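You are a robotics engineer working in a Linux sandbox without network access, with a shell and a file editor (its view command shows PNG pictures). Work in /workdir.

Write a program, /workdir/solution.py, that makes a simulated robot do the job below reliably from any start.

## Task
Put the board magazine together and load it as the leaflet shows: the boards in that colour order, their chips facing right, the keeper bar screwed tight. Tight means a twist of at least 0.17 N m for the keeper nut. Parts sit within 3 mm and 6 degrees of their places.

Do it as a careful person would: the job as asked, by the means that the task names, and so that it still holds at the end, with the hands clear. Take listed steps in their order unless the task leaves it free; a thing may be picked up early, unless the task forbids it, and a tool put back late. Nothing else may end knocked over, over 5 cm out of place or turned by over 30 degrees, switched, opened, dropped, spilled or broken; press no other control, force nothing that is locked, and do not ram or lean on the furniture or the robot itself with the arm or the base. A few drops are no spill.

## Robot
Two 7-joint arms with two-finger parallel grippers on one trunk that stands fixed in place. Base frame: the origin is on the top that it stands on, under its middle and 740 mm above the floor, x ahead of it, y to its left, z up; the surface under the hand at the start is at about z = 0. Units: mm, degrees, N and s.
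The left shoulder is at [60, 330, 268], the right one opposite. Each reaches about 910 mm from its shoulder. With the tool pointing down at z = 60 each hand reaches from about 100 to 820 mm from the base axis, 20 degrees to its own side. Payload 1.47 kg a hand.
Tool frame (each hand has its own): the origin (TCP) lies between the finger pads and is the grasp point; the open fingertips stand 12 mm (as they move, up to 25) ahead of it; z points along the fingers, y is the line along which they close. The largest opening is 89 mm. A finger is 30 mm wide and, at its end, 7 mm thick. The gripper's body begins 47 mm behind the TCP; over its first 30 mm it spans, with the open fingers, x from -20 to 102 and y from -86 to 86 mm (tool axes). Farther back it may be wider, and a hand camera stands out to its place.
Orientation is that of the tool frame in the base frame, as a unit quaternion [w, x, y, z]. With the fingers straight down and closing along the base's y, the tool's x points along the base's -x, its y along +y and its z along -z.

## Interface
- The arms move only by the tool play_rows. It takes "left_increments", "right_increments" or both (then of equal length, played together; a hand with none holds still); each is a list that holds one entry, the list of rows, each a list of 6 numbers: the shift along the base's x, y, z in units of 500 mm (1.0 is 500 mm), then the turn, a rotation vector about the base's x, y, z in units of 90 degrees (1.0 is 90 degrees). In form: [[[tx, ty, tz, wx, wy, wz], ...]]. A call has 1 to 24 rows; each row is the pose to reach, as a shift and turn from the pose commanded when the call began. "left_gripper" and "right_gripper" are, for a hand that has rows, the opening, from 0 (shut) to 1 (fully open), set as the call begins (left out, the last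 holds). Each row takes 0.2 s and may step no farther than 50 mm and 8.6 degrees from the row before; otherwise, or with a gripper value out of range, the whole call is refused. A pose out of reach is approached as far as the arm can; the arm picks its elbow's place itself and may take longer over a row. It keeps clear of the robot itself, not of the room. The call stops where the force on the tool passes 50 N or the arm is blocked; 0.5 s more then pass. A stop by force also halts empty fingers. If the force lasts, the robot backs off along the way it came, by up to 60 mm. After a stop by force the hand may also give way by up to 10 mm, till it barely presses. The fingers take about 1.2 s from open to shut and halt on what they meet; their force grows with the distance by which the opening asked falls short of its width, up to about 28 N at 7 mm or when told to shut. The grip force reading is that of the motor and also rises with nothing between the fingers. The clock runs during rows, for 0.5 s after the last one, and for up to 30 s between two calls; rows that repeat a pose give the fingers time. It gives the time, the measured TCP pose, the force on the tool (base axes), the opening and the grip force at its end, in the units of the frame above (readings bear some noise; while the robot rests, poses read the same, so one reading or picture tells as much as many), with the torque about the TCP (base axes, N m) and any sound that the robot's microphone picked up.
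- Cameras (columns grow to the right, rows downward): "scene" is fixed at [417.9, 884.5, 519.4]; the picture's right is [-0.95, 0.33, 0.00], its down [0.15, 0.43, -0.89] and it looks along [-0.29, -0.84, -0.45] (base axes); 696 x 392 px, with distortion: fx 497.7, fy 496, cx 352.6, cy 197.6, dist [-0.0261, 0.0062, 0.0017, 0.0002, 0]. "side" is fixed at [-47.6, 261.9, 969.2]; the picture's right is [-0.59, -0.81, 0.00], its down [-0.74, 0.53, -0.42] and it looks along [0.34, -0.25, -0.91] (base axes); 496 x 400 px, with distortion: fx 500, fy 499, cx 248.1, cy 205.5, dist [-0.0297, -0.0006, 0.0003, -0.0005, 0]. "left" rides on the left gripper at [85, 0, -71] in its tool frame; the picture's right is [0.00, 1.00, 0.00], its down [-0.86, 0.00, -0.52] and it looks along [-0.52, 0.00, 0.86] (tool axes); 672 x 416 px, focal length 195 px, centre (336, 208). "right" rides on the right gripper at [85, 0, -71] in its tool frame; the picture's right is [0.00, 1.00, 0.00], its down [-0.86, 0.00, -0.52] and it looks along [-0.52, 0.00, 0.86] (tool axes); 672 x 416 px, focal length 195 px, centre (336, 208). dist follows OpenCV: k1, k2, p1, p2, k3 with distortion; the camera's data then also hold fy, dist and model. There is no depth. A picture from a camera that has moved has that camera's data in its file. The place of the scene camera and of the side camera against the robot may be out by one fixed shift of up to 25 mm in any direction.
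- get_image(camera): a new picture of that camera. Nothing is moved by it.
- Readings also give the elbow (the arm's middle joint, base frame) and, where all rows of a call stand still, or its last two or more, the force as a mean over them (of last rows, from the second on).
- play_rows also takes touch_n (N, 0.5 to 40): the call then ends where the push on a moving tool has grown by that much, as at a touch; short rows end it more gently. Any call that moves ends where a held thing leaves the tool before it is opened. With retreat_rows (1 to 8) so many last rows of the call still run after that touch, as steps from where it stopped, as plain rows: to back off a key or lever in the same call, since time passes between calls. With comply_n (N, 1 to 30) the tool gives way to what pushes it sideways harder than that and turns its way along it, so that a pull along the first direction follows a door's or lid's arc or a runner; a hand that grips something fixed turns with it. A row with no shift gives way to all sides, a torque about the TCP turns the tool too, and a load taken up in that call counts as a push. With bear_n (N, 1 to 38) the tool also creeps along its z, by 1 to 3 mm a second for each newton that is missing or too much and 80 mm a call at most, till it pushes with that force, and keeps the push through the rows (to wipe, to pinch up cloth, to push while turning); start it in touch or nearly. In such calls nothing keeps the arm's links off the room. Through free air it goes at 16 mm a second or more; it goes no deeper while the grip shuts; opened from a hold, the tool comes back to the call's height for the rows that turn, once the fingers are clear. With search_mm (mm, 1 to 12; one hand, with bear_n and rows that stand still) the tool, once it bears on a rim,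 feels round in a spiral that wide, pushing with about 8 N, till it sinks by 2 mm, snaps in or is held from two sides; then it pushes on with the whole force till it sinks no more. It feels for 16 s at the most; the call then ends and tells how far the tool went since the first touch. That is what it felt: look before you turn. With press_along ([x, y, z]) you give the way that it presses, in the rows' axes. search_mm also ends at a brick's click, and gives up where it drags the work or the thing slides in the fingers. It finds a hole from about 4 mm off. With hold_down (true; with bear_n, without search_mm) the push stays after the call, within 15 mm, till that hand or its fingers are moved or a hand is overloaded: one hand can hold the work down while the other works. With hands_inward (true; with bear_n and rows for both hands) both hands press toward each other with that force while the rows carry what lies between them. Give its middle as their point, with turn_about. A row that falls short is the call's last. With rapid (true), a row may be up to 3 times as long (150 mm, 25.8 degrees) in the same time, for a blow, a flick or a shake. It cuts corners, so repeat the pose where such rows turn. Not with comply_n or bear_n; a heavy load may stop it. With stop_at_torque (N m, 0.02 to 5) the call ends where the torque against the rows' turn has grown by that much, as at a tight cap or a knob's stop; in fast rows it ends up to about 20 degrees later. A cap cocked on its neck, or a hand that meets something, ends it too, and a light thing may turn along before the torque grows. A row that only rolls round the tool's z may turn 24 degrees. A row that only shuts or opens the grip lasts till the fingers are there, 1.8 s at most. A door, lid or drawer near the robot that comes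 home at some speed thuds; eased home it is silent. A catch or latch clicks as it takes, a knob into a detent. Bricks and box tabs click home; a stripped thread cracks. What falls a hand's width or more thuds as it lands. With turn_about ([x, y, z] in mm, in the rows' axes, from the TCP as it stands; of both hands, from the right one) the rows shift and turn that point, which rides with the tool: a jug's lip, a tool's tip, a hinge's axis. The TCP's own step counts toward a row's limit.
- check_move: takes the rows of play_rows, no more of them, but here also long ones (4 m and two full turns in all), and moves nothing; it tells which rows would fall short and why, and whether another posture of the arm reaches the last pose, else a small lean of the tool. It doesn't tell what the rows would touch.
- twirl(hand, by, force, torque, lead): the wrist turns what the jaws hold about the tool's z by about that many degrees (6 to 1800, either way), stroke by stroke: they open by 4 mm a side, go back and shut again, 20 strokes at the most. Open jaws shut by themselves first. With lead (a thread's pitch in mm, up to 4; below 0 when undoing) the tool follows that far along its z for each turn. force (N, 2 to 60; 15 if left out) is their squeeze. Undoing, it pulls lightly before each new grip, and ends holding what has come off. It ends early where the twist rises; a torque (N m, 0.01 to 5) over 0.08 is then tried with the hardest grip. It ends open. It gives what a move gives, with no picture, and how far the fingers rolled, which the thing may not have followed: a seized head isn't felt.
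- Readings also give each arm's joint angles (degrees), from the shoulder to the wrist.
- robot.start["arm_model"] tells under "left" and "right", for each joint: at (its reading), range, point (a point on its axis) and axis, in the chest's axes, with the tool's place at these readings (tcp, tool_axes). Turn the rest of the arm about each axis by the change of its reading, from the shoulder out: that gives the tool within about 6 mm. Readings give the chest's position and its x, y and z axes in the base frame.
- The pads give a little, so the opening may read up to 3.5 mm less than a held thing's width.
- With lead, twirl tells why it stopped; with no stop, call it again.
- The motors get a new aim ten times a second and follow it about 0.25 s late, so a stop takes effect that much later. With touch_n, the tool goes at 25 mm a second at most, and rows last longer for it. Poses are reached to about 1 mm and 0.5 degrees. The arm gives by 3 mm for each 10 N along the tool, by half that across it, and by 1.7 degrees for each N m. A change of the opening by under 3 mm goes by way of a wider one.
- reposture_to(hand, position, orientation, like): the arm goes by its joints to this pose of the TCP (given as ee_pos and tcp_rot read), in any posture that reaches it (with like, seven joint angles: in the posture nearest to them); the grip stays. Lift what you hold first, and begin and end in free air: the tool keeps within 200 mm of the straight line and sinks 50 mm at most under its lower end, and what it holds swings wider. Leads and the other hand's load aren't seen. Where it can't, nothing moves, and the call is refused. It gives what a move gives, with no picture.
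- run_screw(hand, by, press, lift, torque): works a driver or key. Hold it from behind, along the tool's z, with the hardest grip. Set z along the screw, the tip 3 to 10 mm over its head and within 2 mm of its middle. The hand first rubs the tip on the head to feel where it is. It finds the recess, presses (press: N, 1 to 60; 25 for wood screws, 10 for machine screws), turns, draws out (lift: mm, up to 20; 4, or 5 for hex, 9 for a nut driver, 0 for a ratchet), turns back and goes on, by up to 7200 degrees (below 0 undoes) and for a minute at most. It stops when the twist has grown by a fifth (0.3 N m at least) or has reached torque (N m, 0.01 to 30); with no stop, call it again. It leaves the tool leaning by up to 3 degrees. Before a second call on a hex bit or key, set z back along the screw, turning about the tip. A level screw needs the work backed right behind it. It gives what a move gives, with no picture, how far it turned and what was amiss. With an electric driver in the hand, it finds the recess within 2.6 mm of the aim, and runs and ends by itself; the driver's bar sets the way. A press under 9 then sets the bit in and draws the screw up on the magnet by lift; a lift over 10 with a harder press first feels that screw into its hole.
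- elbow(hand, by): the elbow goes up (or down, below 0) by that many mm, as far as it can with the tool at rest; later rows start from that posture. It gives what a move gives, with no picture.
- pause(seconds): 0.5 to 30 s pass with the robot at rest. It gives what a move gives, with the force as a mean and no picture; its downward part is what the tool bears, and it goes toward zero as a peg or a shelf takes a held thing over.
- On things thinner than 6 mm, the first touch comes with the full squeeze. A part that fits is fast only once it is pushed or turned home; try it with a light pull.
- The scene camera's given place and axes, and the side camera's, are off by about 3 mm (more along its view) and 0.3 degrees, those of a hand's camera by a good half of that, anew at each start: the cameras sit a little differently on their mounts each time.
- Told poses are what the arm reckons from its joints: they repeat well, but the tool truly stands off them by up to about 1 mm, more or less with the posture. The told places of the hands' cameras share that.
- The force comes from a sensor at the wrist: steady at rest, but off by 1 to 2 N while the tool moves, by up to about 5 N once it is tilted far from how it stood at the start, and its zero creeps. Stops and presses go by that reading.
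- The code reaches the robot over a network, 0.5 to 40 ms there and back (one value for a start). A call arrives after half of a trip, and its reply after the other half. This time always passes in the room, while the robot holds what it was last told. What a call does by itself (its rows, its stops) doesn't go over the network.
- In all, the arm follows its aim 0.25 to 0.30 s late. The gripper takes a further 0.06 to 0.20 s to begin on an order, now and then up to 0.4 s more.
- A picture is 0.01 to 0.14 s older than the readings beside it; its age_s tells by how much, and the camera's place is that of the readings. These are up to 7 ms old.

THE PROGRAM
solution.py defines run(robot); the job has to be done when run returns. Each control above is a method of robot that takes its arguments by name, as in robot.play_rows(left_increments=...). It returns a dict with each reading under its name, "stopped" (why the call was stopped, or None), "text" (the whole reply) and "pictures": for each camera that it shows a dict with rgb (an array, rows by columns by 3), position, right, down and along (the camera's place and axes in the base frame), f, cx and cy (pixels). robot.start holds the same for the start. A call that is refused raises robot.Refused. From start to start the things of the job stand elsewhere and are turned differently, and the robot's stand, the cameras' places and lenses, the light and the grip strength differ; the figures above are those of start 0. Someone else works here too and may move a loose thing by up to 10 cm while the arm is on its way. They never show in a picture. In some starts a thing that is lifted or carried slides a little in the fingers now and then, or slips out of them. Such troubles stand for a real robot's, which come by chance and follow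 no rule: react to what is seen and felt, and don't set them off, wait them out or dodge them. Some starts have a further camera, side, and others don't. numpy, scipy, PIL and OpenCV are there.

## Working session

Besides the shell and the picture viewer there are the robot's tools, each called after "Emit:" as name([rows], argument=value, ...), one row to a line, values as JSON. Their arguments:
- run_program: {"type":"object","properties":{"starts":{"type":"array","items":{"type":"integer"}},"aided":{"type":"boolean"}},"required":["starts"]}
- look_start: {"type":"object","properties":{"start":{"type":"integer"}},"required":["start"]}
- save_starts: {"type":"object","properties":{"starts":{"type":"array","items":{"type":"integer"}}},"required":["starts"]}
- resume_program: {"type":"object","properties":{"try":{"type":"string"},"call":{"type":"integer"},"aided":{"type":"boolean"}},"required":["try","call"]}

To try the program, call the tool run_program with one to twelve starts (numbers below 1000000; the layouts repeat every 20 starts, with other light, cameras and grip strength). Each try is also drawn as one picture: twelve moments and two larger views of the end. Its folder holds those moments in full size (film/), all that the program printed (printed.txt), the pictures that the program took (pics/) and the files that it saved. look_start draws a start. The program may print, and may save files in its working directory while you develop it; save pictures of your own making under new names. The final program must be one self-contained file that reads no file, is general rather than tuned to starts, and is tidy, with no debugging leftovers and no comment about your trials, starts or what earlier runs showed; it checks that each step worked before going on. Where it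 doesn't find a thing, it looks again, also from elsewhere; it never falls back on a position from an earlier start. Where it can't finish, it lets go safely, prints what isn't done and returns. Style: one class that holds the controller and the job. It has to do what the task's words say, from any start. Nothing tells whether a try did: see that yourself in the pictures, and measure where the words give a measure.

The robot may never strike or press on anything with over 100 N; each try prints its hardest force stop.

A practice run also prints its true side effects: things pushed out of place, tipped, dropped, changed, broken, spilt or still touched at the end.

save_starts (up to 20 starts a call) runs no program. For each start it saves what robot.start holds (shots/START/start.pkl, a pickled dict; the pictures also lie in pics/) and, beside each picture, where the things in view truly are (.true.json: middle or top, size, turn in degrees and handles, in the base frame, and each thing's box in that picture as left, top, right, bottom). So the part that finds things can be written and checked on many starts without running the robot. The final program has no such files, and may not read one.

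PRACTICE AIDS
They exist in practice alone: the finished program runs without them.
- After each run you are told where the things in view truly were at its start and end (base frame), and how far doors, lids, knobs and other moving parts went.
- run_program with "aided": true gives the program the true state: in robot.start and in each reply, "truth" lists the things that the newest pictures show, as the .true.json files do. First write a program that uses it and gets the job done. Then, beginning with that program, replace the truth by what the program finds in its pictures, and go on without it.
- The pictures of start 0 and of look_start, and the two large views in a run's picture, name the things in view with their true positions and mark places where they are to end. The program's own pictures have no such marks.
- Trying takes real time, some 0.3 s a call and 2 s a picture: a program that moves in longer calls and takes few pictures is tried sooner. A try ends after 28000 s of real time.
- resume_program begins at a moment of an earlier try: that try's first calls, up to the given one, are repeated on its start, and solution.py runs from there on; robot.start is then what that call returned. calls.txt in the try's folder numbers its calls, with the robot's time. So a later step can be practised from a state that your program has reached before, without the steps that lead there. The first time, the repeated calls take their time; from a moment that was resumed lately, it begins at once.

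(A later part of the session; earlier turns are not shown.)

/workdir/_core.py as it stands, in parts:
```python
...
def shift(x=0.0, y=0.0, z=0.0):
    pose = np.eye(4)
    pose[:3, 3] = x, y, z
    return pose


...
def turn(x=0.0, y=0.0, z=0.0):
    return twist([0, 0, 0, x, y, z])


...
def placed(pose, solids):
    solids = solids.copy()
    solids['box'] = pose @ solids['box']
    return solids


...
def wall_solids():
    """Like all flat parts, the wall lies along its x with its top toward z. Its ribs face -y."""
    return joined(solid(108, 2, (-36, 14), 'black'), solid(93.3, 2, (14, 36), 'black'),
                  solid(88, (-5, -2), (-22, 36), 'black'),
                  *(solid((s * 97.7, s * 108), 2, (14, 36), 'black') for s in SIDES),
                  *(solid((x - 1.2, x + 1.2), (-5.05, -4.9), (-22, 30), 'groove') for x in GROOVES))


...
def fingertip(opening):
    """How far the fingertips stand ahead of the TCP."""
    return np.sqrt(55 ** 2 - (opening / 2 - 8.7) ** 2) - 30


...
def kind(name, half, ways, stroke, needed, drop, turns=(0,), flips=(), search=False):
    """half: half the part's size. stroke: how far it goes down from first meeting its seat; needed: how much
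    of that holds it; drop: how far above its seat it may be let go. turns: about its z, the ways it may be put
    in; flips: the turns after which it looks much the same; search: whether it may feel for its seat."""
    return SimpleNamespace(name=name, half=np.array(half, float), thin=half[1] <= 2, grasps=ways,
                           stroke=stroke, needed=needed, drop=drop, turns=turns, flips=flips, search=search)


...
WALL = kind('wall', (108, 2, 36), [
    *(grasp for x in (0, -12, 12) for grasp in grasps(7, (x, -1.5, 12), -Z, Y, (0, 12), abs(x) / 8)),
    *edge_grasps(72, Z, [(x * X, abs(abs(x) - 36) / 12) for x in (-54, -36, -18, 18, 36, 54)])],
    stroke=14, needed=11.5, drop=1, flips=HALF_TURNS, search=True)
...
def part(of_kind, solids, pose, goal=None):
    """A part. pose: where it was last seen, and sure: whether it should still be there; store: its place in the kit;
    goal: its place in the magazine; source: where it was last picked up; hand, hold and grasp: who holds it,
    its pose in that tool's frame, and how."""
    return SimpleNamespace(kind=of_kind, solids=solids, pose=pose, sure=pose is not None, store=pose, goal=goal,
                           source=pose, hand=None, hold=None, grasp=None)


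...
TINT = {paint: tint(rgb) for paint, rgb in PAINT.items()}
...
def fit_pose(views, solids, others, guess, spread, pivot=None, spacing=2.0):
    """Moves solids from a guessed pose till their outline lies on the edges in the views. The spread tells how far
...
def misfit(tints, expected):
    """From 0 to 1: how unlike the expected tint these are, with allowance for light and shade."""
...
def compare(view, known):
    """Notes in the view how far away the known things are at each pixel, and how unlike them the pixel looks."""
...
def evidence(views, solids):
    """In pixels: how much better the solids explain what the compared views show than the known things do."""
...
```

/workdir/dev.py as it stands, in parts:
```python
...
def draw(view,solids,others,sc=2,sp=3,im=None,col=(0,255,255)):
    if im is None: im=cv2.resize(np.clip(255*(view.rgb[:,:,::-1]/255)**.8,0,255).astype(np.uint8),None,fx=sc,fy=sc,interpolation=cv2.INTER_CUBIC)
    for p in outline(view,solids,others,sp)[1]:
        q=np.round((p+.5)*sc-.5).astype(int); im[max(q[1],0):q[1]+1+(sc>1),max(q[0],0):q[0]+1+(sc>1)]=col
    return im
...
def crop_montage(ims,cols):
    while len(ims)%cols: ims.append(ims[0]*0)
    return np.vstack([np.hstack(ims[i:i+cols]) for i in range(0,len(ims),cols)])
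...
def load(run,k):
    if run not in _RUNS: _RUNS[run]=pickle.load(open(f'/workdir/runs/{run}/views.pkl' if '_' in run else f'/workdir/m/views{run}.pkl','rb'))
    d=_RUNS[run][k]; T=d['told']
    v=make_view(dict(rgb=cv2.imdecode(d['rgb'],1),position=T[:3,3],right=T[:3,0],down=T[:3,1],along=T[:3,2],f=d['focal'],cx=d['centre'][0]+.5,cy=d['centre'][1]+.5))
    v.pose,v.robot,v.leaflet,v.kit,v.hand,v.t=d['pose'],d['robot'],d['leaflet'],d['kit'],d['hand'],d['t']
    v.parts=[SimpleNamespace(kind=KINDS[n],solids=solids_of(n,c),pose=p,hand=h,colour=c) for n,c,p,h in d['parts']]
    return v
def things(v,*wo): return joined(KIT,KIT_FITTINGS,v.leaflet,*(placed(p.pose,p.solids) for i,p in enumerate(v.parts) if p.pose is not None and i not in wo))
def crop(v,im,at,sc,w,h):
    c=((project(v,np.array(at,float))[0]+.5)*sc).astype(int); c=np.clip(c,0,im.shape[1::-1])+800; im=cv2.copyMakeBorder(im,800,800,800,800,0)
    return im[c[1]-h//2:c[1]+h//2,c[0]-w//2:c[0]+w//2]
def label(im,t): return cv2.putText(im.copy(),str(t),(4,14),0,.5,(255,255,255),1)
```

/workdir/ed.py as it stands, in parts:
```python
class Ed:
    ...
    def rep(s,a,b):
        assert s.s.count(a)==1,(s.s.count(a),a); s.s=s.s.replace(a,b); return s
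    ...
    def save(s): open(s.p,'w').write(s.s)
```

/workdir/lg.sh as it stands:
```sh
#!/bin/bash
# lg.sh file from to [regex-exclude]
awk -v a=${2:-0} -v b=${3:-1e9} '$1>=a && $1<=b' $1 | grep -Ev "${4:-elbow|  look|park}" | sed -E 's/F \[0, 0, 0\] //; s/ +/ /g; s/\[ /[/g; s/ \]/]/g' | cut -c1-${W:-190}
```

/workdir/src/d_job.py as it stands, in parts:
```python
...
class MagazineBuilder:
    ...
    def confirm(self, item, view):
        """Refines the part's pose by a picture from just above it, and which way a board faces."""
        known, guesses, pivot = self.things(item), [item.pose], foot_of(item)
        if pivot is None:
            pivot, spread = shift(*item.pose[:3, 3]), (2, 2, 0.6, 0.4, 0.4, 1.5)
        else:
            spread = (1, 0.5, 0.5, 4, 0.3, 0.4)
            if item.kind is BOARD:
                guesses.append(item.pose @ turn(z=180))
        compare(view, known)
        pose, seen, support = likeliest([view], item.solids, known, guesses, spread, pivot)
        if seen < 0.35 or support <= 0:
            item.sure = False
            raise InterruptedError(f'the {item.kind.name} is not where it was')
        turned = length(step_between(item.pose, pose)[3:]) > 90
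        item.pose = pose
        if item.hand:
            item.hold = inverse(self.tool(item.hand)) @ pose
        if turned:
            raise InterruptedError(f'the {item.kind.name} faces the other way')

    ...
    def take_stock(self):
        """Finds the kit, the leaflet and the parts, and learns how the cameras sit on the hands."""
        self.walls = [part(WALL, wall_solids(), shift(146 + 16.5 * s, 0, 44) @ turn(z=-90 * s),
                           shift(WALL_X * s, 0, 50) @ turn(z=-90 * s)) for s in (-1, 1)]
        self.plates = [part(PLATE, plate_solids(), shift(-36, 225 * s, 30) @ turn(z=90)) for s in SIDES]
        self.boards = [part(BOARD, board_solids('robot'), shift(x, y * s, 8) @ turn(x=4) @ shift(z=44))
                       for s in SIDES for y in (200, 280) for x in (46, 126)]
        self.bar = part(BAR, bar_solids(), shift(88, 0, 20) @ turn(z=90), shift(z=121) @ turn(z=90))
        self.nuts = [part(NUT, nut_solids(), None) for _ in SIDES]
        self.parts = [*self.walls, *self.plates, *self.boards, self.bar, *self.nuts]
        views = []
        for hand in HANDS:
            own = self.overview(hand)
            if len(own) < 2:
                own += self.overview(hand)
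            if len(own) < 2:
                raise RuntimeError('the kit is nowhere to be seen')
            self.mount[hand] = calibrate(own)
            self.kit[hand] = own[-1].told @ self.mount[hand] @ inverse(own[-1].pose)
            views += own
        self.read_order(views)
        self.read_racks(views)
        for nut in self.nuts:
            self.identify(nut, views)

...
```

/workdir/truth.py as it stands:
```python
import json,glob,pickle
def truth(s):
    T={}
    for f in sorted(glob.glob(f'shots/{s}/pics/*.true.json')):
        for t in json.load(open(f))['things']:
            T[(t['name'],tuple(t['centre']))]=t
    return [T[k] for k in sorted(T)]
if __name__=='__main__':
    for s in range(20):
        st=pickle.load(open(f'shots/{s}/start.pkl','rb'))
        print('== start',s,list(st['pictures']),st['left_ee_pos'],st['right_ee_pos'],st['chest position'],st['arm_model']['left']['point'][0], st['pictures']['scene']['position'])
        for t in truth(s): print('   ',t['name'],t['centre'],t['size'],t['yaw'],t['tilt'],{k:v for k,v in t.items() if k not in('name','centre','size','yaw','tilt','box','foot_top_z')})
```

```bash
cd /workdir && cat mock.py ed.py | cut -c1-260
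```

```text
import sys,pickle,time,glob,numpy as np,cv2
from truth import truth
S=int(sys.argv[1]); SLIPS=dict(x.split(':') for x in sys.argv[2:])   # liftnumber:mode
G={'LOGNAME':f'm/log{S}.txt','VIEWNAME':f'm/views{S}.pkl'}
exec(compile(''.join(open(f).read() for f in sorted(glob.glob('src/[a-z]_*.py')))+open('debug_tail.py').read(),'_core.py','exec'),G); globals().update({k:v for k,v in G.items() if not k.startswith('__')})

import os; rng=np.random.default_rng(int(os.environ.get('SEED',S)))
NUTS={0:[(55,450),(100,-4)],1:[(34,207),(152,-248)],2:[(396,-268),(463,398)],3:[(346,349),(459,-249)],4:[(70,-218),(164,488,44)],5:[(38,-127),(135,59)],6:[(174,-312),(533,275)],7:[(79,-234),(235,512)],8:[(151,-66),(282,524)],9:[(121,199),(176,-234)],10:[(382,4
class Mock:
    class Refused(Exception): pass
    def __init__(s):
        st=pickle.load(open(f'shots/{S}/start.pkl','rb')); s.st=st; s.t=0
        b=[t for t in truth(S) if t['name']=='keeper bar'][0]['centre']; s.K=K=shift(b[0]-88,b[1])
        lf=[t for t in truth(S) if 'leaf' in t['name']]
        L=shift(*lf[0]['centre'][:2],4)@turn(z=lf[0]['yaw']+90)@shift(x=-96.5) if lf else K@shift(215,20,4)
        plan=L@turn(y=-60)@shift(PLAN_HEIGHT,PLAN_Y)@np.diag([PLAN_SCALE,PLAN_SCALE,1,1])
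        cols=dict(r='red',g='green',b='blue')
        s.decor=placed(plan,joined(solid(56,138,(0,.1),'steel'),*(placed(shift(y=q*STUD_Y),solid(12,12,(0,.3),'red',True)) for q in SIDES),*(solid(30,(y-3.5,y+3.5),(0,.2),cols[c]) for y,c in zip(GROOVES,'ggbrgbbr')),solid(11,135,(0,.25),'bright')))
        s.fixed=joined(placed(K,joined(KIT,KIT_FITTINGS)),placed(L,LEAFLET))
        P=[]
        for x,y,c in [(46,-200,'green'),(46,-280,'green'),(126,-280,'blue'),(126,-200,'red'),(126,280,'green'),(46,280,'blue'),(126,200,'blue'),(46,200,'red')]:
            P.append(part(BOARD,board_solids(c),K@shift(x,y,8)@turn(x=4)@shift(z=44)))
        for q in SIDES: P.append(part(PLATE,plate_solids(),K@shift(-36,q*225,30)@turn(z=90)))
        for q in SIDES: P.append(part(WALL,wall_solids(),K@shift(146+16.5*q,0,8)@turn(z=-90*q)@turn(x=rng.uniform(3,6))@shift(z=36)))
        P.append(part(BAR,bar_solids(),K@shift(88,0,20)@turn(z=90)))
        for n in NUTS[S]:
            p=moved(inverse(K),(n[0],n[1],0)); on=-69<p[0]<181 and abs(p[1])<360
            T=shift(n[0],n[1],18 if on else 10)
            if len(n)>2: T=shift(n[0],n[1],11.4)@turn(z=rng.uniform(0,360))@turn(x=45)
            P.append(part(NUT,nut_solids(),T))
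        s.P=P; s.arm={h:arm_model(st,h) for h in HANDS}; s.j={h:np.array(st[h+'_joint angles']) for h in HANDS}
        s.cmd={h:forward(s.arm[h],s.j[h])[0] for h in HANDS}; s.op={h:88.8 for h in HANDS}; s.hold={h:None for h in HANDS}
        s.mount={h:twist(rng.normal(size=6)*[1,1.2,2,.12,.12,.12]) for h in HANDS}; s.lifts=0; s.slip=None; s.said=set()
        s.start={**st,**s.read()}
    def tool(s,h): return forward(s.arm[h],s.j[h])[0]
    def read(s,stop=None):
        r={'t':s.t,'stopped':stop,'text':''}
        for h in HANDS:
            T=s.tool(h); q=Rotation.from_matrix(T[:3,:3]).as_quat()
            r.update({h+'_ee_pos':T[:3,3].round(1),h+'_tcp_rot':np.roll(q,1).round(3),h+'_opening':round(s.op[h],1),h+'_joint angles':s.j[h].round(1),h+'_contact_force':[0,0,0]})
        return r
    def body(s,h): return joined(placed(s.tool(h),hand_solids(s.op[h])),arm_solids(s.arm[h],s.j[h])[2:][::-1])
    def stand(s): return joined(STAND,*(arm_solids(s.arm[h],s.j[h])[:2] for h in HANDS))
    def say(s,*a):
        if a[:3] not in s.said: s.said.add(a[:3]); print('  MOCK',round(s.t),*a); G['_log']('MOCK',*a)
    def collide(s,h):
        held=s.hold[h] and s.hold[h][0]
        B=s.body(h)
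        for nm,o in [('fixed',s.fixed),('other',s.body(OTHER[h]))]+[(p.kind.name+str(i),placed(p.pose,p.solids)) for i,p in enumerate(s.P) if p is not held]:
            c=clearance(B,o,1)
            if c<-1: s.say('hand',h,nm,round(c,1),s.tool(h)[:3,3]-s.K[:3,3])
        if clearance(B[:-1],s.stand(),1)<-1: s.say('hand',h,'stand')
    def play_rows(s,**k):
        h='left' if 'left_increments' in k else 'right'; rows=np.array(k[h+'_increments'][0])*[500,500,500,90,90,90]
        assert 1<=len(rows)<=24
        poses=[stepped(s.cmd[h],r) for r in rows]
        for a,b in zip([s.cmd[h]]+poses,poses):
            d=step_between(a,b)
            if length(d[:3])>50 or length(d[3:])>8.6: raise s.Refused(f'step {d}')
        if h+'_gripper' in k: assert 0<=k[h+'_gripper']<=1; s.setgrip(h,k[h+'_gripper']*88.8)
        if 'bear_n' in k: s.say('bear',h,s.t); poses=[]
        stop=None
        for n,T in enumerate(poses):
            s.t+=.2; s.cmd[h]=T
            j=follow(s.arm[h],stepped(T,rng.normal(size=6)*[.3,.3,.3,.1,.1,.1]*(n==len(poses)-1)),s.j[h],15,limit=0)
            if j is None: s.say('unreachable',h,s.t,T[:3,3],s.j[h]); s.cmd[h]=s.tool(h); break
            s.j[h]=j
            if s.hold[h]:
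                p=s.hold[h][0]; p.pose=s.tool(h)@s.hold[h][1]
                if s.slip and p.pose[2,3]>p.source[2,3]+40: s.drop(h,p)
                if not s.hold[h]: stop='the held thing left the tool'; s.cmd[h]=s.tool(h); break
            s.collide(h)
            if 'touch_n' in k and s.hold[h] and p.kind is NUT and p.pose[2,3]<141.3 and abs(abs((inverse(s.K)@p.pose)[1,3])-STUD_Y)<2 and p.pose[2,3]>130: stop='touch'; s.cmd[h]=s.tool(h); break
        s.t+=.5
        return s.read(stop)
    def drop(s,h,p):
        mode=s.slip; s.slip=None
        if mode=='slide': s.hold[h]=(p,s.hold[h][1]@shift(2,0,-6)@turn(y=5)); return
        if mode=='swing': s.hold[h]=(p,shift(z=18)@turn(y=25*np.sign(s.hold[h][1][0,3]))@shift(z=-18)@s.hold[h][1]); return
        s.hold[h]=None; s.op[h]=0
        if mode=='back': p.pose=p.source; return
        if mode in('rim','up'): p.pose=shift(*p.source[:2,3]+(10,10),p.source[2,3]+(2 if mode=='rim' else -6))@turn(z=rng.uniform(0,360))@turn(x=90 if mode=='rim' else 180); return
        others=joined(s.fixed,s.stand(),*(placed(q.pose,q.solids) for q in s.P if q is not p))
        while True:
            R=turn(z=rng.uniform(0,360))@turn(x=0 if p.kind in (BAR,NUT) else rng.choice([90,-90]))
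            xy=p.pose[:2,3]+rng.normal(size=2)*70
            for z in np.arange(60,0,-.5):
                if clearance(placed(shift(*xy,z)@R,p.solids),others,1)<0: break
            if z<30: p.pose=shift(*xy,z+.5)@R; break
        s.say('dropped',p.kind.name,s.t,untwist(inverse(s.K)@p.pose))
    def setgrip(s,h,mm):
        T=s.tool(h)
        if s.hold[h]:
            if mm>s.op[h]:
                p=s.hold[h][0]; s.hold[h]=None; s.op[h]=mm
                if s.hold[OTHER[h]] and s.hold[OTHER[h]][0] is p: return
                L=inverse(s.K)@p.pose; z={'wall':50,'end plate':64,'board':72,'keeper bar':121,'keeper nut':141}[p.kind.name]
                G['_log']('MOCK released',p.kind.name,untwist(L))
                if abs(L[1,3])>150:
                    z={'wall':44,'end plate':30,'board':52,'keeper bar':20,'keeper nut':30}[p.kind.name]
                    if p.kind is NUT:
                        le=lean_of(L); to=0 if le<30 else 45 if le<70 else 90 if le<110 else 180; ax=unit(np.cross(Z,L[:3,2])); z={0:30,45:31.4,90:32,180:24}[to]
                        p.pose=stepped(p.pose,np.r_[0,0,0,ax*(to-le)])
                p.pose=shift(z=z-L[2,3])@p.pose
            return
        if mm<s.op[h]:
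            probe=placed(T,solid(15,s.op[h]/2,(-10,fingertip(s.op[h]*.8)))) 
            for p in s.P:
                if clearance(probe,placed(p.pose,p.solids),1)<0 and mm<1:
                    H=inverse(T)@steadied(p)
                    if p.kind.thin and abs(H[1,1])>.9: H[1,3]=(1.5*H[1,1] if p.kind is WALL else 0)
                    if p.kind is NUT: w=24; H[1,3]=0
                    else:
                        ax=np.abs(H[1,:3]).argmax(); w={0:2*p.kind.half[0],2:2*p.kind.half[2],1:{'wall':7,'end plate':4,'board':7,'keeper bar':23}[p.kind.name]}[ax]
                    s.hold[h]=(p,H); s.op[h]=w; p.source=p.pose; p.pose=T@H; s.lifts+=1; s.slip=SLIPS.get(str(s.lifts)); G['_log']('MOCK gripped',p.kind.name,H[:3,3],s.lifts); return
        s.op[h]=mm
    def reposture_to(s,hand,position,orientation,like):
        s.j[hand]=follow(s.arm[hand],s.tool(hand),like,limit=0); s.cmd[hand]=s.tool(hand); s.t+=2.5; return s.read()
    def twirl(s,hand,**k):
        T=s.tool(hand); p=min((p for p in s.P if p.kind is NUT),key=lambda p:length((p.pose-T)[:3,3]))
        G['_log']('MOCK twirl',(inverse(T)@p.pose)[:3,3]); p.pose=shift(*p.pose[:2,3],135); s.t+=165
        return s.read('the twist at the wrist rose to the torque asked for')
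    def get_image(s,camera):
        told=s.tool(camera)@CAMERA; v=SimpleNamespace(pose=told@s.mount[camera],focal=195.,centre=np.array([335.5,207.5]))
        R=joined(s.stand(),*map(s.body,HANDS)); R['paint']='paper'
        sizes=length(R['box'][:,:3,:3],axis=1); R['paint'][np.sort(sizes,1)[:,1]<17]='black'
        scene=joined(s.fixed,s.decor,R,*(placed(p.pose,p.solids) for p in s.P))
        rr,cc=np.mgrid[:416,:672]; rays=rays_through(v,np.column_stack([cc.ravel(),rr.ravel()])).reshape(416,672,3)
        depth=np.full((416,672),np.inf); im=np.zeros((416,672,3),np.float32)+PAINT['room']
        for i in range(len(scene)):
            px,d=project(v,moved(scene['box'][i],EDGES[False][:,:2].reshape(-1,3)))
            if d.max()<1: continue
            lo,hi=np.clip([px.min(0),px.max(0)+2],0,(672,416)).astype(int)
            sl=np.s_[lo[1]:hi[1],lo[0]:hi[0]]; r=rays[sl]
            if not r.size: continue
            t=cast(v.pose[:3,3],r.reshape(-1,3),scene[i:i+1])[0].reshape(r.shape[:2])
            m=t<depth[sl]; depth[sl][m]=t[m]; im[sl][m]=PAINT[scene['paint'][i]]
        im=cv2.GaussianBlur(im,(0,0),.7)+rng.normal(size=im.shape)*2
        return {'pictures':{camera:dict(rgb=np.clip(im,0,255).astype(np.uint8),position=told[:3,3],right=told[:3,0],down=told[:3,1],along=told[:3,2],f=195.,cx=336.,cy=208.)}}
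m=Mock(); t=time.time(); G['run'](m); print(S,'sim',round(m.t),'real',round(time.time()-t),'pictures',len(G['_VIEWS']))
class Ed:
    def __init__(s,p): s.p='/workdir/'+p; s.s=open(s.p).read()
    def rep(s,a,b):
        assert s.s.count(a)==1,(s.s.count(a),a); s.s=s.s.replace(a,b); return s
    def span(s,a,b,new):
        i=s.s.index(a); j=s.s.index(b,i+1); s.s=s.s[:i]+new+s.s[j:]; return s
    def save(s): open(s.p,'w').write(s.s)
```

```bash
cd /workdir && python3 - <<'E'
from ed import Ed
e=Ed('src/d_job.py')
e.rep("""[part(WALL, wall_solids(), shift(146 + 16.5 * s, 0, 44) @ turn(z=-90 * s),
                           shift""","""[part(WALL, wall_solids(), shift(146 + 17.4 * s, 0, 8) @ turn(z=-90 * s) @ turn(x=3) @ shift(z=36),
                           shift""")
e.rep("spread = (1, 0.5, 0.5, 4, 0.3, 0.4)","spread = (1, 0.2, 0.5, 4, 0.3, 0.3)")
e.save()
E
for r in 41 48; do grep -E "fit inspect|INSTALL" runs/015_start$r/log.txt | cut -c1-150; done; grep -B2 "fit inspect" runs/015_start41/log.txt | grep look | awk '{printf "%s ",$4}'; echo;  grep -B2 "fit inspect" runs/015_start48/log.txt | grep look | awk '{printf "%s ",$4}'
```

```text
   59.9    12 INSTALL wall0  goal [-38.3   0.   50.    0.    0.   90. ]
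  112.9    16   fit inspect 2 0.85 moved [-0.1  0.4  0.2  0.2  0.1  0.1] at [-38.7  -0.1  49.9   0.1   0.2  90.1]
  112.9    16 INSTALL wall1  goal [ 38.3   0.   50.    0.    0.  -90. ]
  164.4    21   fit inspect 2 0.84 moved [-0.3  0.5  0.1  0.6  0.2 -0. ] at [ 38.8   0.3  49.9   0.6  -0.4 -90. ]
  164.4    21 INSTALL plate2  goal [ 0.  95.6 64.   0.   0.   0.3]
  211.2    25   fit inspect 2 0.98 moved [ 0.5  0.   0.9  1.2  0.4 -0. ] at [ 0.5 95.6 65.   1.2  0.4  0.3]
  211.2    25 INSTALL plate3  goal [  0.  -95.4  64.    0.    0.    0.3]
  245.4    29   fit inspect 2 0.94 moved [-0.1 -1.1 -3.8 -1.8 -0.2 -0.4] at [  0.1 -94.3  64.7   0.4  -2.8 179.8]
  245.4    29 INSTALL board9 red goal [ 0.  11.1 72.   0.   0.   0.3]
  296.6    32   fit inspect 2 0.82 moved [-0.1  0.3  0.1  1.3 -0.2 -0.2] at [-0.1 11.4 72.1  1.3 -0.2  0.1]
  296.6    32 INSTALL board11 blue goal [ 0.  33.1 72.   0.   0.   0.3]
  329.5    36   fit inspect 2 0.85 moved [-0.4 -0.  -2.6  1.5 -0.1 -0.3] at [-0.4 33.1 72.8  1.5 -0.1  0. ]
  329.5    36 INSTALL board10 green goal [ 0.  55.1 72.   0.   0.   0.3]
  381.9    40   fit inspect 2 0.84 moved [ 0.2  0.  -2.7  1.6 -0.1 -0.3] at [ 0.2 55.1 72.9  1.6 -0.1 -0. ]
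  381.9    40 INSTALL board8 green goal [ 0.  77.1 72.   0.   0.   0.3]
  412.6    44   fit inspect 2 0.76 moved [ 0.3  0.5 -3.1  2.9 -0.  -0.5] at [ 0.3 77.6 72.4  2.9 -0.  -0.2]
  412.6    44 INSTALL board7 green goal [  0.  -10.9  72.    0.    0.    0.3]
  462.6    49   fit inspect 2 0.63 moved [-1.  -0.2 -2.1  0.4  0.8 -0.1] at [ -1.  -11.1  72.7   0.4   0.8   0.2]
  462.6    49 INSTALL board6 blue goal [  0.  -32.9  72.    0.    0.    0.3]
  496.7    53   fit inspect 2 0.76 moved [-0.3  0.  -3.   0.4  0.4 -0.4] at [ -0.3 -32.9  72.6   0.4   0.4  -0.1]
  496.7    53 INSTALL board5 blue goal [  0.  -54.9  72.    0.    0.    0.3]
  547.5    58   fit inspect 2 0.8 moved [-0.7  0.2 -4.   1.4  0.8 -0.4] at [ -0.7 -54.7  70.8   1.4   0.8  -0.1]
  547.5    58 INSTALL board4 red goal [  0.  -76.9  72.    0.    0.    0.3]
  581.0    62   fit inspect 2 0.73 moved [-0.  -0.3  0.3  0.9  1.2 -0.2] at [ -0.  -77.2  75.3   0.9   1.2   0.1]
  588.6    63   fit inspect 2 0.77 moved [-0.1 -0.1  0.2  0.   0.3 -0.2] at [ -0.2 -77.2  75.5   0.9   1.6  -0.1]
   77.8    12 INSTALL wall0  goal [-38.3   0.   50.    0.    0.   90. ]
  147.1    17   fit inspect 2 0.89 moved [ 0.3  0.2  0.5  0.2  0.1 -0. ] at [-38.5   0.3  50.1   0.1   0.2  90. ]
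  147.1    17 INSTALL wall1  goal [ 38.3   0.   50.    0.    0.  -90. ]
  200.8    22   fit inspect 2 0.82 moved [-0.3  0.2  0.3  0.2  0.1 -0. ] at [ 38.5   0.3  49.9   0.3  -0.1 -90. ]
  200.8    22 INSTALL plate2  goal [ 0.  95.8 64.   0.   0.   0. ]
  247.8    26   fit inspect 2 0.95 moved [ 0.9 -0.   1.3  0.5  0.3 -0.1] at [ 0.9 95.7 65.4  0.5  0.3 -0.1]
  247.8    26 INSTALL plate3  goal [  0.  -95.2  64.    0.    0.    0. ]
  283.6    30   fit inspect 2 0.92 moved [ 0.2 -0.7  0.3 -1.5  0.1 -0.2] at [ -0.2 -94.5  64.3  -0.2  -2.3 179.8]
  283.6    30 INSTALL board9 red goal [ 0.  11.3 72.   0.   0.   0. ]
  334.6    33   fit inspect 2 0.81 moved [-0.2 -0.3  0.2  0.4  0.2  0.1] at [-0.2 11.  72.2  0.4  0.2  0.1]
  334.6    33 INSTALL board11 blue goal [ 0.  33.3 72.   0.   0.   0. ]
  367.2    37   fit inspect 2 0.89 moved [ 0.  -0.5 -2.6  1.4 -0.2  0.2] at [ 0.  32.8 72.5  1.4 -0.2  0.2]
  367.2    37 INSTALL board10 green goal [ 0.  55.3 72.   0.   0.   0. ]
  418.9    41   fit inspect 2 0.81 moved [ 0.3  0.6 -2.1  2.9  0.3 -0.3] at [ 0.3 55.9 73.   2.9  0.3 -0.3]
  418.9    41 INSTALL board8 green goal [ 0.  77.3 72.   0.   0.   0. ]
  472.2    45   fit inspect 2 0.85 moved [ 0.2 -0.7  0.3  0.9  0.6  0. ] at [ 0.2 76.6 75.5  0.9  0.6  0.1]
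  480.0    46   fit inspect 2 0.88 moved [-0.2  0.6  0.1  0.3  0.6 -0.3] at [-0.1 77.1 75.6  1.1  1.2 -0.2]
  539.0    54 INSTALL board7 green goal [  0.  -10.7  72.    0.    0.    0. ]
  590.3    58   fit inspect 2 0.63 moved [-0.1 -0.6 -2.7  0.3 -0.5  0.1] at [ -0.1 -11.3  72.3   0.3  -0.5   0.1]
  590.3    58 INSTALL board6 blue goal [  0.  -32.7  72.    0.    0.    0. ]
  625.3    63   fit inspect 2 0.77 moved [ 0.3  0.  -2.7  0.9  0.1 -0.2] at [  0.3 -32.7  72.6   0.9   0.1  -0.2]
  625.3    63 INSTALL board5 blue goal [  0.  -54.7  72.    0.    0.    0. ]
  677.6    67   fit inspect 2 0.75 moved [-0.7 -0.  -1.7  0.9  1.1 -0.3] at [ -0.7 -54.8  70.9   0.9   1.1  -0.2]
  677.6    67 INSTALL board4 red goal [  0.  -76.7  72.    0.    0.    0. ]
  712.5    71   fit inspect 2 0.73 moved [-0.3 -0.2  1.7  0.4  1.  -0. ] at [ -0.3 -76.9  75.4   0.4   1.    0. ]
  720.3    72   fit inspect 2 0.77 moved [-0.3  0.6 -0.2  0.2 -0.4 -0.2] at [ -0.5 -76.3  75.2   0.6   0.6  -0.2]
12 13 19 20 26 27 33 34 40 41 47 48 54 55 61 62 68 69 75 76 82 83 89 90 91 92 
13 14 20 21 27 28 34 35 41 42 48 49 55 56 62 63 64 65 75 76 82 83 89 90 96 97 98 99 
```

```bash
cd /workdir && cat > t_insp.py <<'E'
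from dev import *
cases={'015_start41':[(12,0),(19,1),(26,2),(33,3),(40,9),(47,11),(54,10),(61,8),(68,7),(75,6),(82,5),(89,4),(91,4)],
       '015_start48':[(13,0),(20,1),(27,2),(34,3),(41,9),(48,11),(55,10),(62,8),(64,8),(75,7),(82,6),(89,5),(96,4),(98,4)]}
for run,cs in cases.items():
  for k,i in cs:
    V=[load(run,k),load(run,k+1)]; p=V[1].parts[i]; known=things(V[1],i)
    z={'wall':50,'end plate':64,'board':72}[p.kind.name]; goal=shift(z=z-p.pose[2,3])@p.pose
    for v in V: compare(v,known)
    out=''
    for dz in (0,3,6,10,-4):
        pose,seen=fit_pose(V,p.solids,known,shift(z=dz)@goal,(1,.7,.8,1.2,1,.5))
        out+=f' | {pose[2,3]-z:4.1f} {seen:.2f} {evidence(V,placed(pose,p.solids)):5.0f}'
    print(run[-2:],k,p.kind.name[-5:],out)
E
python3 t_insp.py
```

```text
41 12 wall  | -0.1 0.86  3139 |  0.1 0.87  3124 |  0.2 0.88  3100 |  8.7 0.68  2163 | -0.2 0.85  3140
41 19 wall  | -0.1 0.83  2641 |  0.8 0.83  2628 |  2.4 0.75  2588 |  9.1 0.62  2255 | -1.0 0.80  2666
41 26 plate  |  0.8 0.97  1215 |  1.2 0.97  1220 |  1.5 0.91  1200 | 10.1 0.75   888 |  0.3 0.90  1211
41 33 plate  |  0.6 0.94  1312 |  0.8 0.93  1312 |  1.0 0.94  1312 |  9.7 0.71   817 |  0.2 0.93  1306
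41 40 board  |  0.2 0.83  1946 |  0.8 0.86  1922 |  1.5 0.81  1912 | 10.0 0.55  1537 | -1.7 0.80  1969
41 47 board  |  0.7 0.82  2231 |  1.0 0.82  2228 |  1.2 0.83  2231 |  9.9 0.54  1871 |  0.5 0.80  2231
41 54 board  |  0.9 0.81  1421 |  1.2 0.82  1425 |  6.2 0.83  1286 |  6.5 0.83  1283 |  0.5 0.82  1427
41 61 board  |  0.2 0.69   433 |  2.6 0.78   432 |  4.8 0.80   411 |  6.8 0.72   381 | -2.8 0.77   411
41 68 board  |  0.6 0.65   553 |  0.9 0.65   530 |  2.7 0.56   547 |  9.6 0.45   389 |  0.2 0.66   552
41 75 board  |  0.6 0.74   501 |  0.8 0.74   505 |  5.8 0.64   415 |  6.3 0.63   405 | -0.1 0.79   482
41 82 board  | -0.9 0.79    34 |  2.9 0.69    52 |  6.6 0.59    -3 |  9.9 0.57   -86 | -2.8 0.76    40
41 89 board  |  1.2 0.68   329 |  3.2 0.71   304 |  3.7 0.73   301 |  7.2 0.60   177 | -2.3 0.86   345
41 91 board  |  2.2 0.76   253 |  3.2 0.75   243 |  3.8 0.77   246 |  7.3 0.69   147 | -2.2 0.89   280
48 13 wall  |  0.1 0.88  2787 |  0.2 0.90  2781 |  0.5 0.90  2740 |  8.9 0.70  1818 | -0.0 0.86  2813
48 20 wall  | -0.1 0.81  2714 |  0.8 0.82  2697 |  2.8 0.82  2634 |  5.4 0.72  2570 | -1.1 0.79  2742
48 27 plate  |  1.2 0.95  1235 |  1.3 0.98  1257 |  1.5 0.95  1225 |  9.1 0.75   937 |  0.2 0.89  1223
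48 34 plate  |  0.3 0.92  1466 |  0.5 0.92  1463 |  0.6 0.87  1432 |  9.5 0.69   901 | -0.5 0.94  1464
48 41 board  |  0.3 0.81  1985 |  0.6 0.80  1974 |  1.1 0.82  1968 |  8.8 0.59  1633 | -2.0 0.77  1999
48 48 board  |  0.4 0.89  2324 |  0.6 0.88  2326 |  0.9 0.86  2319 |  9.0 0.58  2014 |  0.1 0.89  2310
48 55 board  |  0.7 0.89  1496 |  1.0 0.84  1488 |  6.3 0.80  1375 |  6.5 0.82  1356 |  0.3 0.85  1487
48 62 board  | -0.9 0.72   446 |  2.7 0.86   447 |  5.7 0.84   445 | 10.5 0.77   341 | -3.3 0.81   417
48 64 board  | -1.0 0.74   357 |  3.0 0.89   357 |  4.1 0.88   361 | 10.5 0.81   271 | -3.4 0.86   325
48 75 board  |  0.3 0.66   622 |  0.6 0.64   624 |  0.9 0.67   615 |  9.6 0.49   472 | -0.1 0.66   617
48 82 board  |  0.4 0.76   533 |  0.8 0.72   534 |  5.9 0.64   434 |  8.8 0.52   364 | -0.1 0.78   529
48 89 board  | -0.5 0.71    78 |  1.3 0.64    75 |  6.3 0.61    36 | 10.2 0.55   -52 | -2.2 0.72    82
48 96 board  |  0.7 0.68   375 |  3.3 0.69   359 |  3.6 0.69   354 |  7.1 0.61   232 | -2.4 0.83   389
48 98 board  |  3.0 0.76   334 |  3.3 0.77   332 |  3.6 0.80   319 |  6.7 0.69   262 | -2.5 0.87   359
```

```bash
cd /workdir && cat > t_i2.py <<'E'
from dev import *
ims=[]
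for run,k,i in (('015_start41',89,4),('015_start48',62,8),('015_start48',89,5)):
  for kk in (k,k+1):
    v=load(run,kk); p=v.parts[i]; known=things(v,i); goal=shift(z=72-p.pose[2,3])@p.pose
    im=draw(v,placed(goal,p.solids),known,5,4); ims.append(label(crop(v,im,goal[:3,3]+(0,0,25),5,520,330),f'{run} {kk} {v.hand} {v.pose[:3,3].round()}'))
cv2.imwrite('v/a.png',crop_montage(ims,2))
E
python3 t_i2.py
```

```text
(no output)
```

View /workdir/v/a.png

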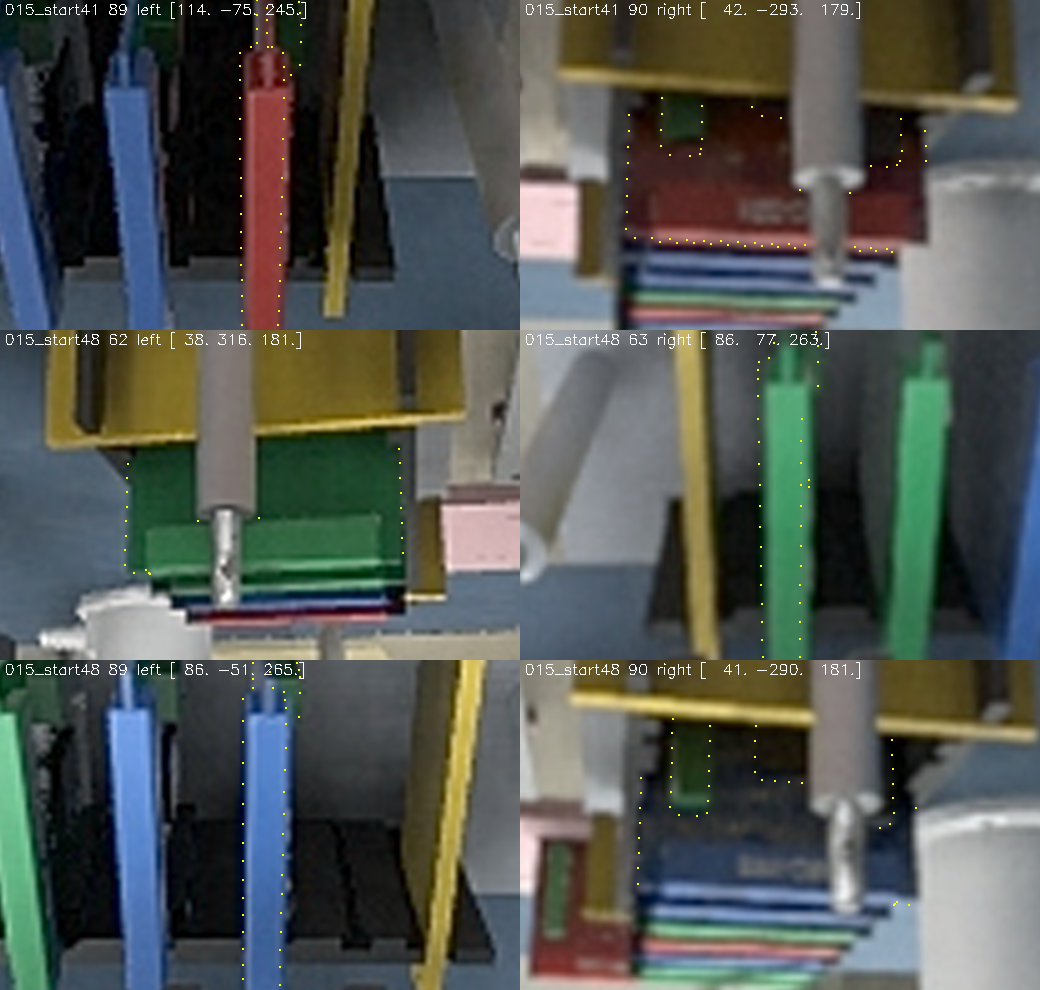

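```bash
cd /workdir && W=150 ./lg.sh runs/015_start41/log.txt 570 590;  W=150 ./lg.sh runs/015_start48/log.txt 465 482; W=150 ./lg.sh runs/015_start48/log.txt 700 722; python3 -c "
from dev import *
print([ (o,round(fingertip(o),1)) for o in (0,4,7,13,24,40,72)])"
```

```text
 571.5 61 lower drop 10 hold change [0.8 0.4 -0.5 0.1 -0.9 0.]
 576.4 61 l play_ {'touch_n': 5} [4.4 -77.5 143.5] F [-0.4, 0.6, -1.3] op 6.8 [16, -17, 36, 145, 22, 58, 38] 
 578.4 61 l play_ {'touch_n': 5} [4.3 -77.2 132.] F [-0.8, 0.4, -0.8] op 6.8 [16, -16, 36, 146, 22, 56, 38] 
 578.4 61 lowered True [-0.1 -0.1 10.1 -0.1 0.1 0.]
 579.3 61 l play_ [4.4 -77.7 132.1] F [-0.6, -1.2, -0.7] op 12.8 [16, -16, 36, 146, 22, 56, 38] 
 581.0 62 fit inspect 2 0.73 moved [-0. -0.3 0.3 0.9 1.2 -0.2] at [-0. -77.2 75.3 0.9 1.2 0.1]
 582.6 62 l play_ [3.6 -77. 177.] F [-0.6, 0.5, -0.8] op 0.0 [17, -21, 34, 142, 22, 65, 38] 
 587.1 62 l play_ {'bear_n': 10} [4.8 -77.9 142.7] F [-3.3, 2.1, 9.6] op 0.0 [17, -17, 36, 145, 22, 58, 38] 
 588.6 63 fit inspect 2 0.77 moved [-0.1 -0.1 0.2 0. 0.3 -0.2] at [-0.2 -77.2 75.5 0.9 1.6 -0.1]
 588.6 63 !! install the board lies where no hand can take it
 467.3 45 r play_ {'touch_n': 5} [0.2 77.9 142.] F [0.6, -0.4, -0.5] op 6.8 [64, 22, 8, 104, -3, 55, 74] 
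 469.1 45 r play_ {'touch_n': 5} [0.4 77.2 132.4] F [0.5, -0.9, -0.5] op 6.8 [64, 22, 8, 104, -4, 54, 74] 
 469.1 45 lowered True [0. -0.3 10.8 -0.1 0.1 0.1]
 470.6 45 r play_ [0.4 77.6 132.5] F [0.6, 1.1, -0.3] op 12.7 [64, 22, 8, 104, -3, 54, 74] 
 472.2 45 fit inspect 2 0.85 moved [0.2 -0.7 0.3 0.9 0.6 0.] at [0.2 76.6 75.5 0.9 0.6 0.1]
 473.8 45 r play_ [0.3 77.2 177.7] F [0.6, -0.5, -0.4] op 0.0 [64, 19, 9, 101, -3, 60, 73] 
 478.4 45 r play_ {'bear_n': 10} [0.1 79.2 140.7] F [-0.8, -1.5, 8.7] op 0.0 [64, 22, 9, 104, -4, 54, 74] 
 480.0 46 fit inspect 2 0.88 moved [-0.2 0.6 0.1 0.3 0.6 -0.3] at [-0.1 77.1 75.6 1.1 1.2 -0.2]
 480.0 47 take board8 right cost 10.2 op 11.5 w 7 tip [0. 0. 25.] z [-0.2 0.2 -10.] x [10. -0. -0.2]
 700.1 70 fit <genexpr> 2 0.76 moved [0.4 0. 0.5 -0. 0.2 -0.1] at [0.2 -76.2 140.3 -0.3 0.4 -0.4]
 700.1 71 fit <genexpr> 2 0.72 moved [0.4 0. 0.5 -0. 0.2 -0.] at [0.2 -76.3 140.2 -0.3 0.4 -0.4]
 701.9 71 lower drop 6 hold change [-0.8 0.5 -3.9 0.1 2.1 -0.1]
 706.9 71 l play_ {'touch_n': 5} [3.2 -77.4 146.4] F [0.0, -0.1, -0.2] op 6.8 [17, -20, 37, 146, 21, 57, 39] 
 709.2 71 l play_ {'touch_n': 5} [3.2 -77.1 131.1] F [0.1, -0.2, -0.2] op 6.8 [17, -18, 38, 148, 22, 53, 39] 
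 709.2 71 lowered True [0.3 -0.2 5.6 -0.3 -0.1 0.]
 710.8 71 l play_ [3.3 -77.6 131.5] F [0.2, -2.5, 0.9] op 12.3 [17, -18, 38, 148, 22, 53, 39] 
 712.5 71 fit inspect 2 0.73 moved [-0.3 -0.2 1.7 0.4 1. -0.] at [-0.3 -76.9 75.4 0.4 1. 0.]
 714.2 71 l play_ [3.2 -77.1 176.2] F [0.3, -0.2, 0.0] op 0.0 [17, -23, 35, 144, 22, 62, 38] 
 718.7 71 l play_ {'bear_n': 10} [4. -78.1 142.1] F [-1.5, 1.2, 9.6] op 0.0 [17, -19, 37, 147, 22, 55, 39] 
 720.3 72 fit inspect 2 0.77 moved [-0.3 0.6 -0.2 0.2 -0.4 -0.2] at [-0.5 -76.3 75.2 0.6 0.6 -0.2]
 720.3 72 !! install the board lies where no hand can take it
[(0, np.float64(24.3)), (4, np.float64(24.6)), (7, np.float64(24.8)), (13, np.float64(25.0)), (24, np.float64(24.9)), (40, np.float64(23.8)), (72, np.float64(17.7))]
```

```bash
cd /workdir && for r in 44 47 56; do W=130 ./lg.sh runs/015_start$r/log.txt 50 2000 | grep -E "LOCATE|likeliest|!!|take " | head -12; echo; done; grep -E "look|likeliest|LOCATE" runs/015_start44/log.txt | awk '{print $3,$4}' | tr '\n' ';' | cut -c1-900
```

```text
 59.1 8 likeliest 6 6 [-70. 369.8 8.8 123. -89.8 20.3] lean 150 0.68 271
 59.1 11 likeliest 6 6 [-164.9 -339.3 8.8 -139.3 -95.3 7.] lean 168 0.8 156
 59.1 11 take wall0 right cost 2.4 op 17 w 7 tip [0. -1.5 12.] z [0. 0. -10.] x [0. 10. 0.]
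 70.3 12 likeliest 1 1 [131.8 0.4 43.9 1.3 1.1 90.2] lean 2 0.75 1521
 78.6 12 !! take the fingers did not get hold of the wall
 78.6 12 LOCATE wall0
 105.8 21 likeliest 3 14 [-88.4 369.9 146.8 -2.9 -32.9 -167.9] lean 22 0.66 2596
 146.1 32 likeliest 3 14 [-221.4 681.8 160.7 153.1 27.9 4.9] lean 155 0.11 6415
 218.4 45 likeliest 6 14 [-179.2 710.2 139.1 137.4 38.9 3.5] lean 143 0.09 3523
 285.5 58 likeliest 6 14 [-83.4 625.8 201.7 -16.8 -20.5 -163.5] lean 18 0.02 6316
 285.5 58 !! locate the wall is nowhere to be seen

 55.4 8 likeliest 6 6 [0.4 343.2 17. 3.4 7.5 -32.7] lean 8 0.79 267
 55.4 11 likeliest 6 6 [-155.8 -404.5 9.7 8.2 -8.9 99.] lean 11 0.82 171
 55.4 12 take wall0 right cost 2.7 op 17 w 7 tip [0. -1.5 12.] z [0. 0. -10.] x [0. 10. 0.]
 79.3 13 likeliest 1 1 [131.9 0.3 43.9 1.2 1.1 90.2] lean 1 0.72 1341
 87.5 13 !! take the fingers did not get hold of the wall
 87.5 13 LOCATE wall0
 121.6 22 likeliest 3 14 [-34.7 455.7 101.9 149.5 37.2 -5.2] lean 154 0.57 6996
 154.3 32 likeliest 3 14 [46. 638.5 83.7 147.9 53.9 -54.3] lean 140 0.31 10751
 228.1 46 likeliest 6 14 [-118.8 733.9 125.4 -25.3 -46.9 -147.4] lean 39 0.03 4527
 295.6 58 likeliest 6 14 [-115.5 593.2 211.9 146.2 29.6 -3.2] lean 149 0.06 6510
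 295.6 58 !! locate the wall is nowhere to be seen

 55.0 8 likeliest 6 6 [-191.3 -83. 8.2 -2.9 -3.4 -30.5] lean 4 0.78 403
 55.0 11 likeliest 6 6 [-66.1 273. 16.6 2.2 1.5 6.7] lean 3 0.82 251
 55.0 12 take wall0 right cost 2.9 op 17 w 7 tip [0. -1.5 12.] z [0. 0. -10.] x [0. 10. 0.]
 78.2 13 likeliest 1 1 [131.8 0.4 43.9 1.2 1.2 90.] lean 2 0.71 737
 86.2 13 !! take the fingers did not get hold of the wall
 86.2 13 LOCATE wall0
 115.6 22 likeliest 3 14 [-337.3 50.5 99.5 8.1 -41.5 -119.5] lean 35 0.26 5395
 189.2 34 likeliest 6 14 [-150.4 664.6 160.5 148.8 13.7 -20.4] lean 147 0.01 4825
 257.0 47 likeliest 6 14 [-154.9 740.4 99. -10.7 -28.2 -150.3] lean 22 0.21 2505
 257.0 47 !! locate the wall is nowhere to be seen

look 0;look 1;look 2;look 3;look 4;look 5;look 6;likeliest 6;likeliest 6;look 7;likeliest 1;LOCATE wall0;look 8;look 9;look 10;likeliest 3;look 11;look 12;look 13;likeliest 3;look 14;look 15;look 16;look 17;look 18;look 19;likeliest 6;look 20;look 21;look 22;look 23;look 24;look 25;likeliest 6;
```

```bash
cd /workdir && cat > t_odd.py <<'E'
from dev import *
run=sys.argv[1]; i=int(sys.argv[2]); ims=[]
for k in map(int,sys.argv[3:]):
    v=load(run,k); compare(v,things(v,i)); paint=v.parts[i].solids['paint'][0]
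    g=v.odd-misfit(v.tint,TINT[paint]); im=np.clip(v.rgb[:,:,::-1],0,255).astype(np.uint8).copy()
    im[g>.4]=(255,0,255); ims.append(cv2.resize(label(im,k),None,fx=.75,fy=.75,interpolation=cv2.INTER_AREA))
cv2.imwrite('v/a.png',crop_montage(ims,3))
E
python3 t_odd.py 015_start44 0 8 9 10 14 15 16 17 18 19
```

```text
(no output)
```

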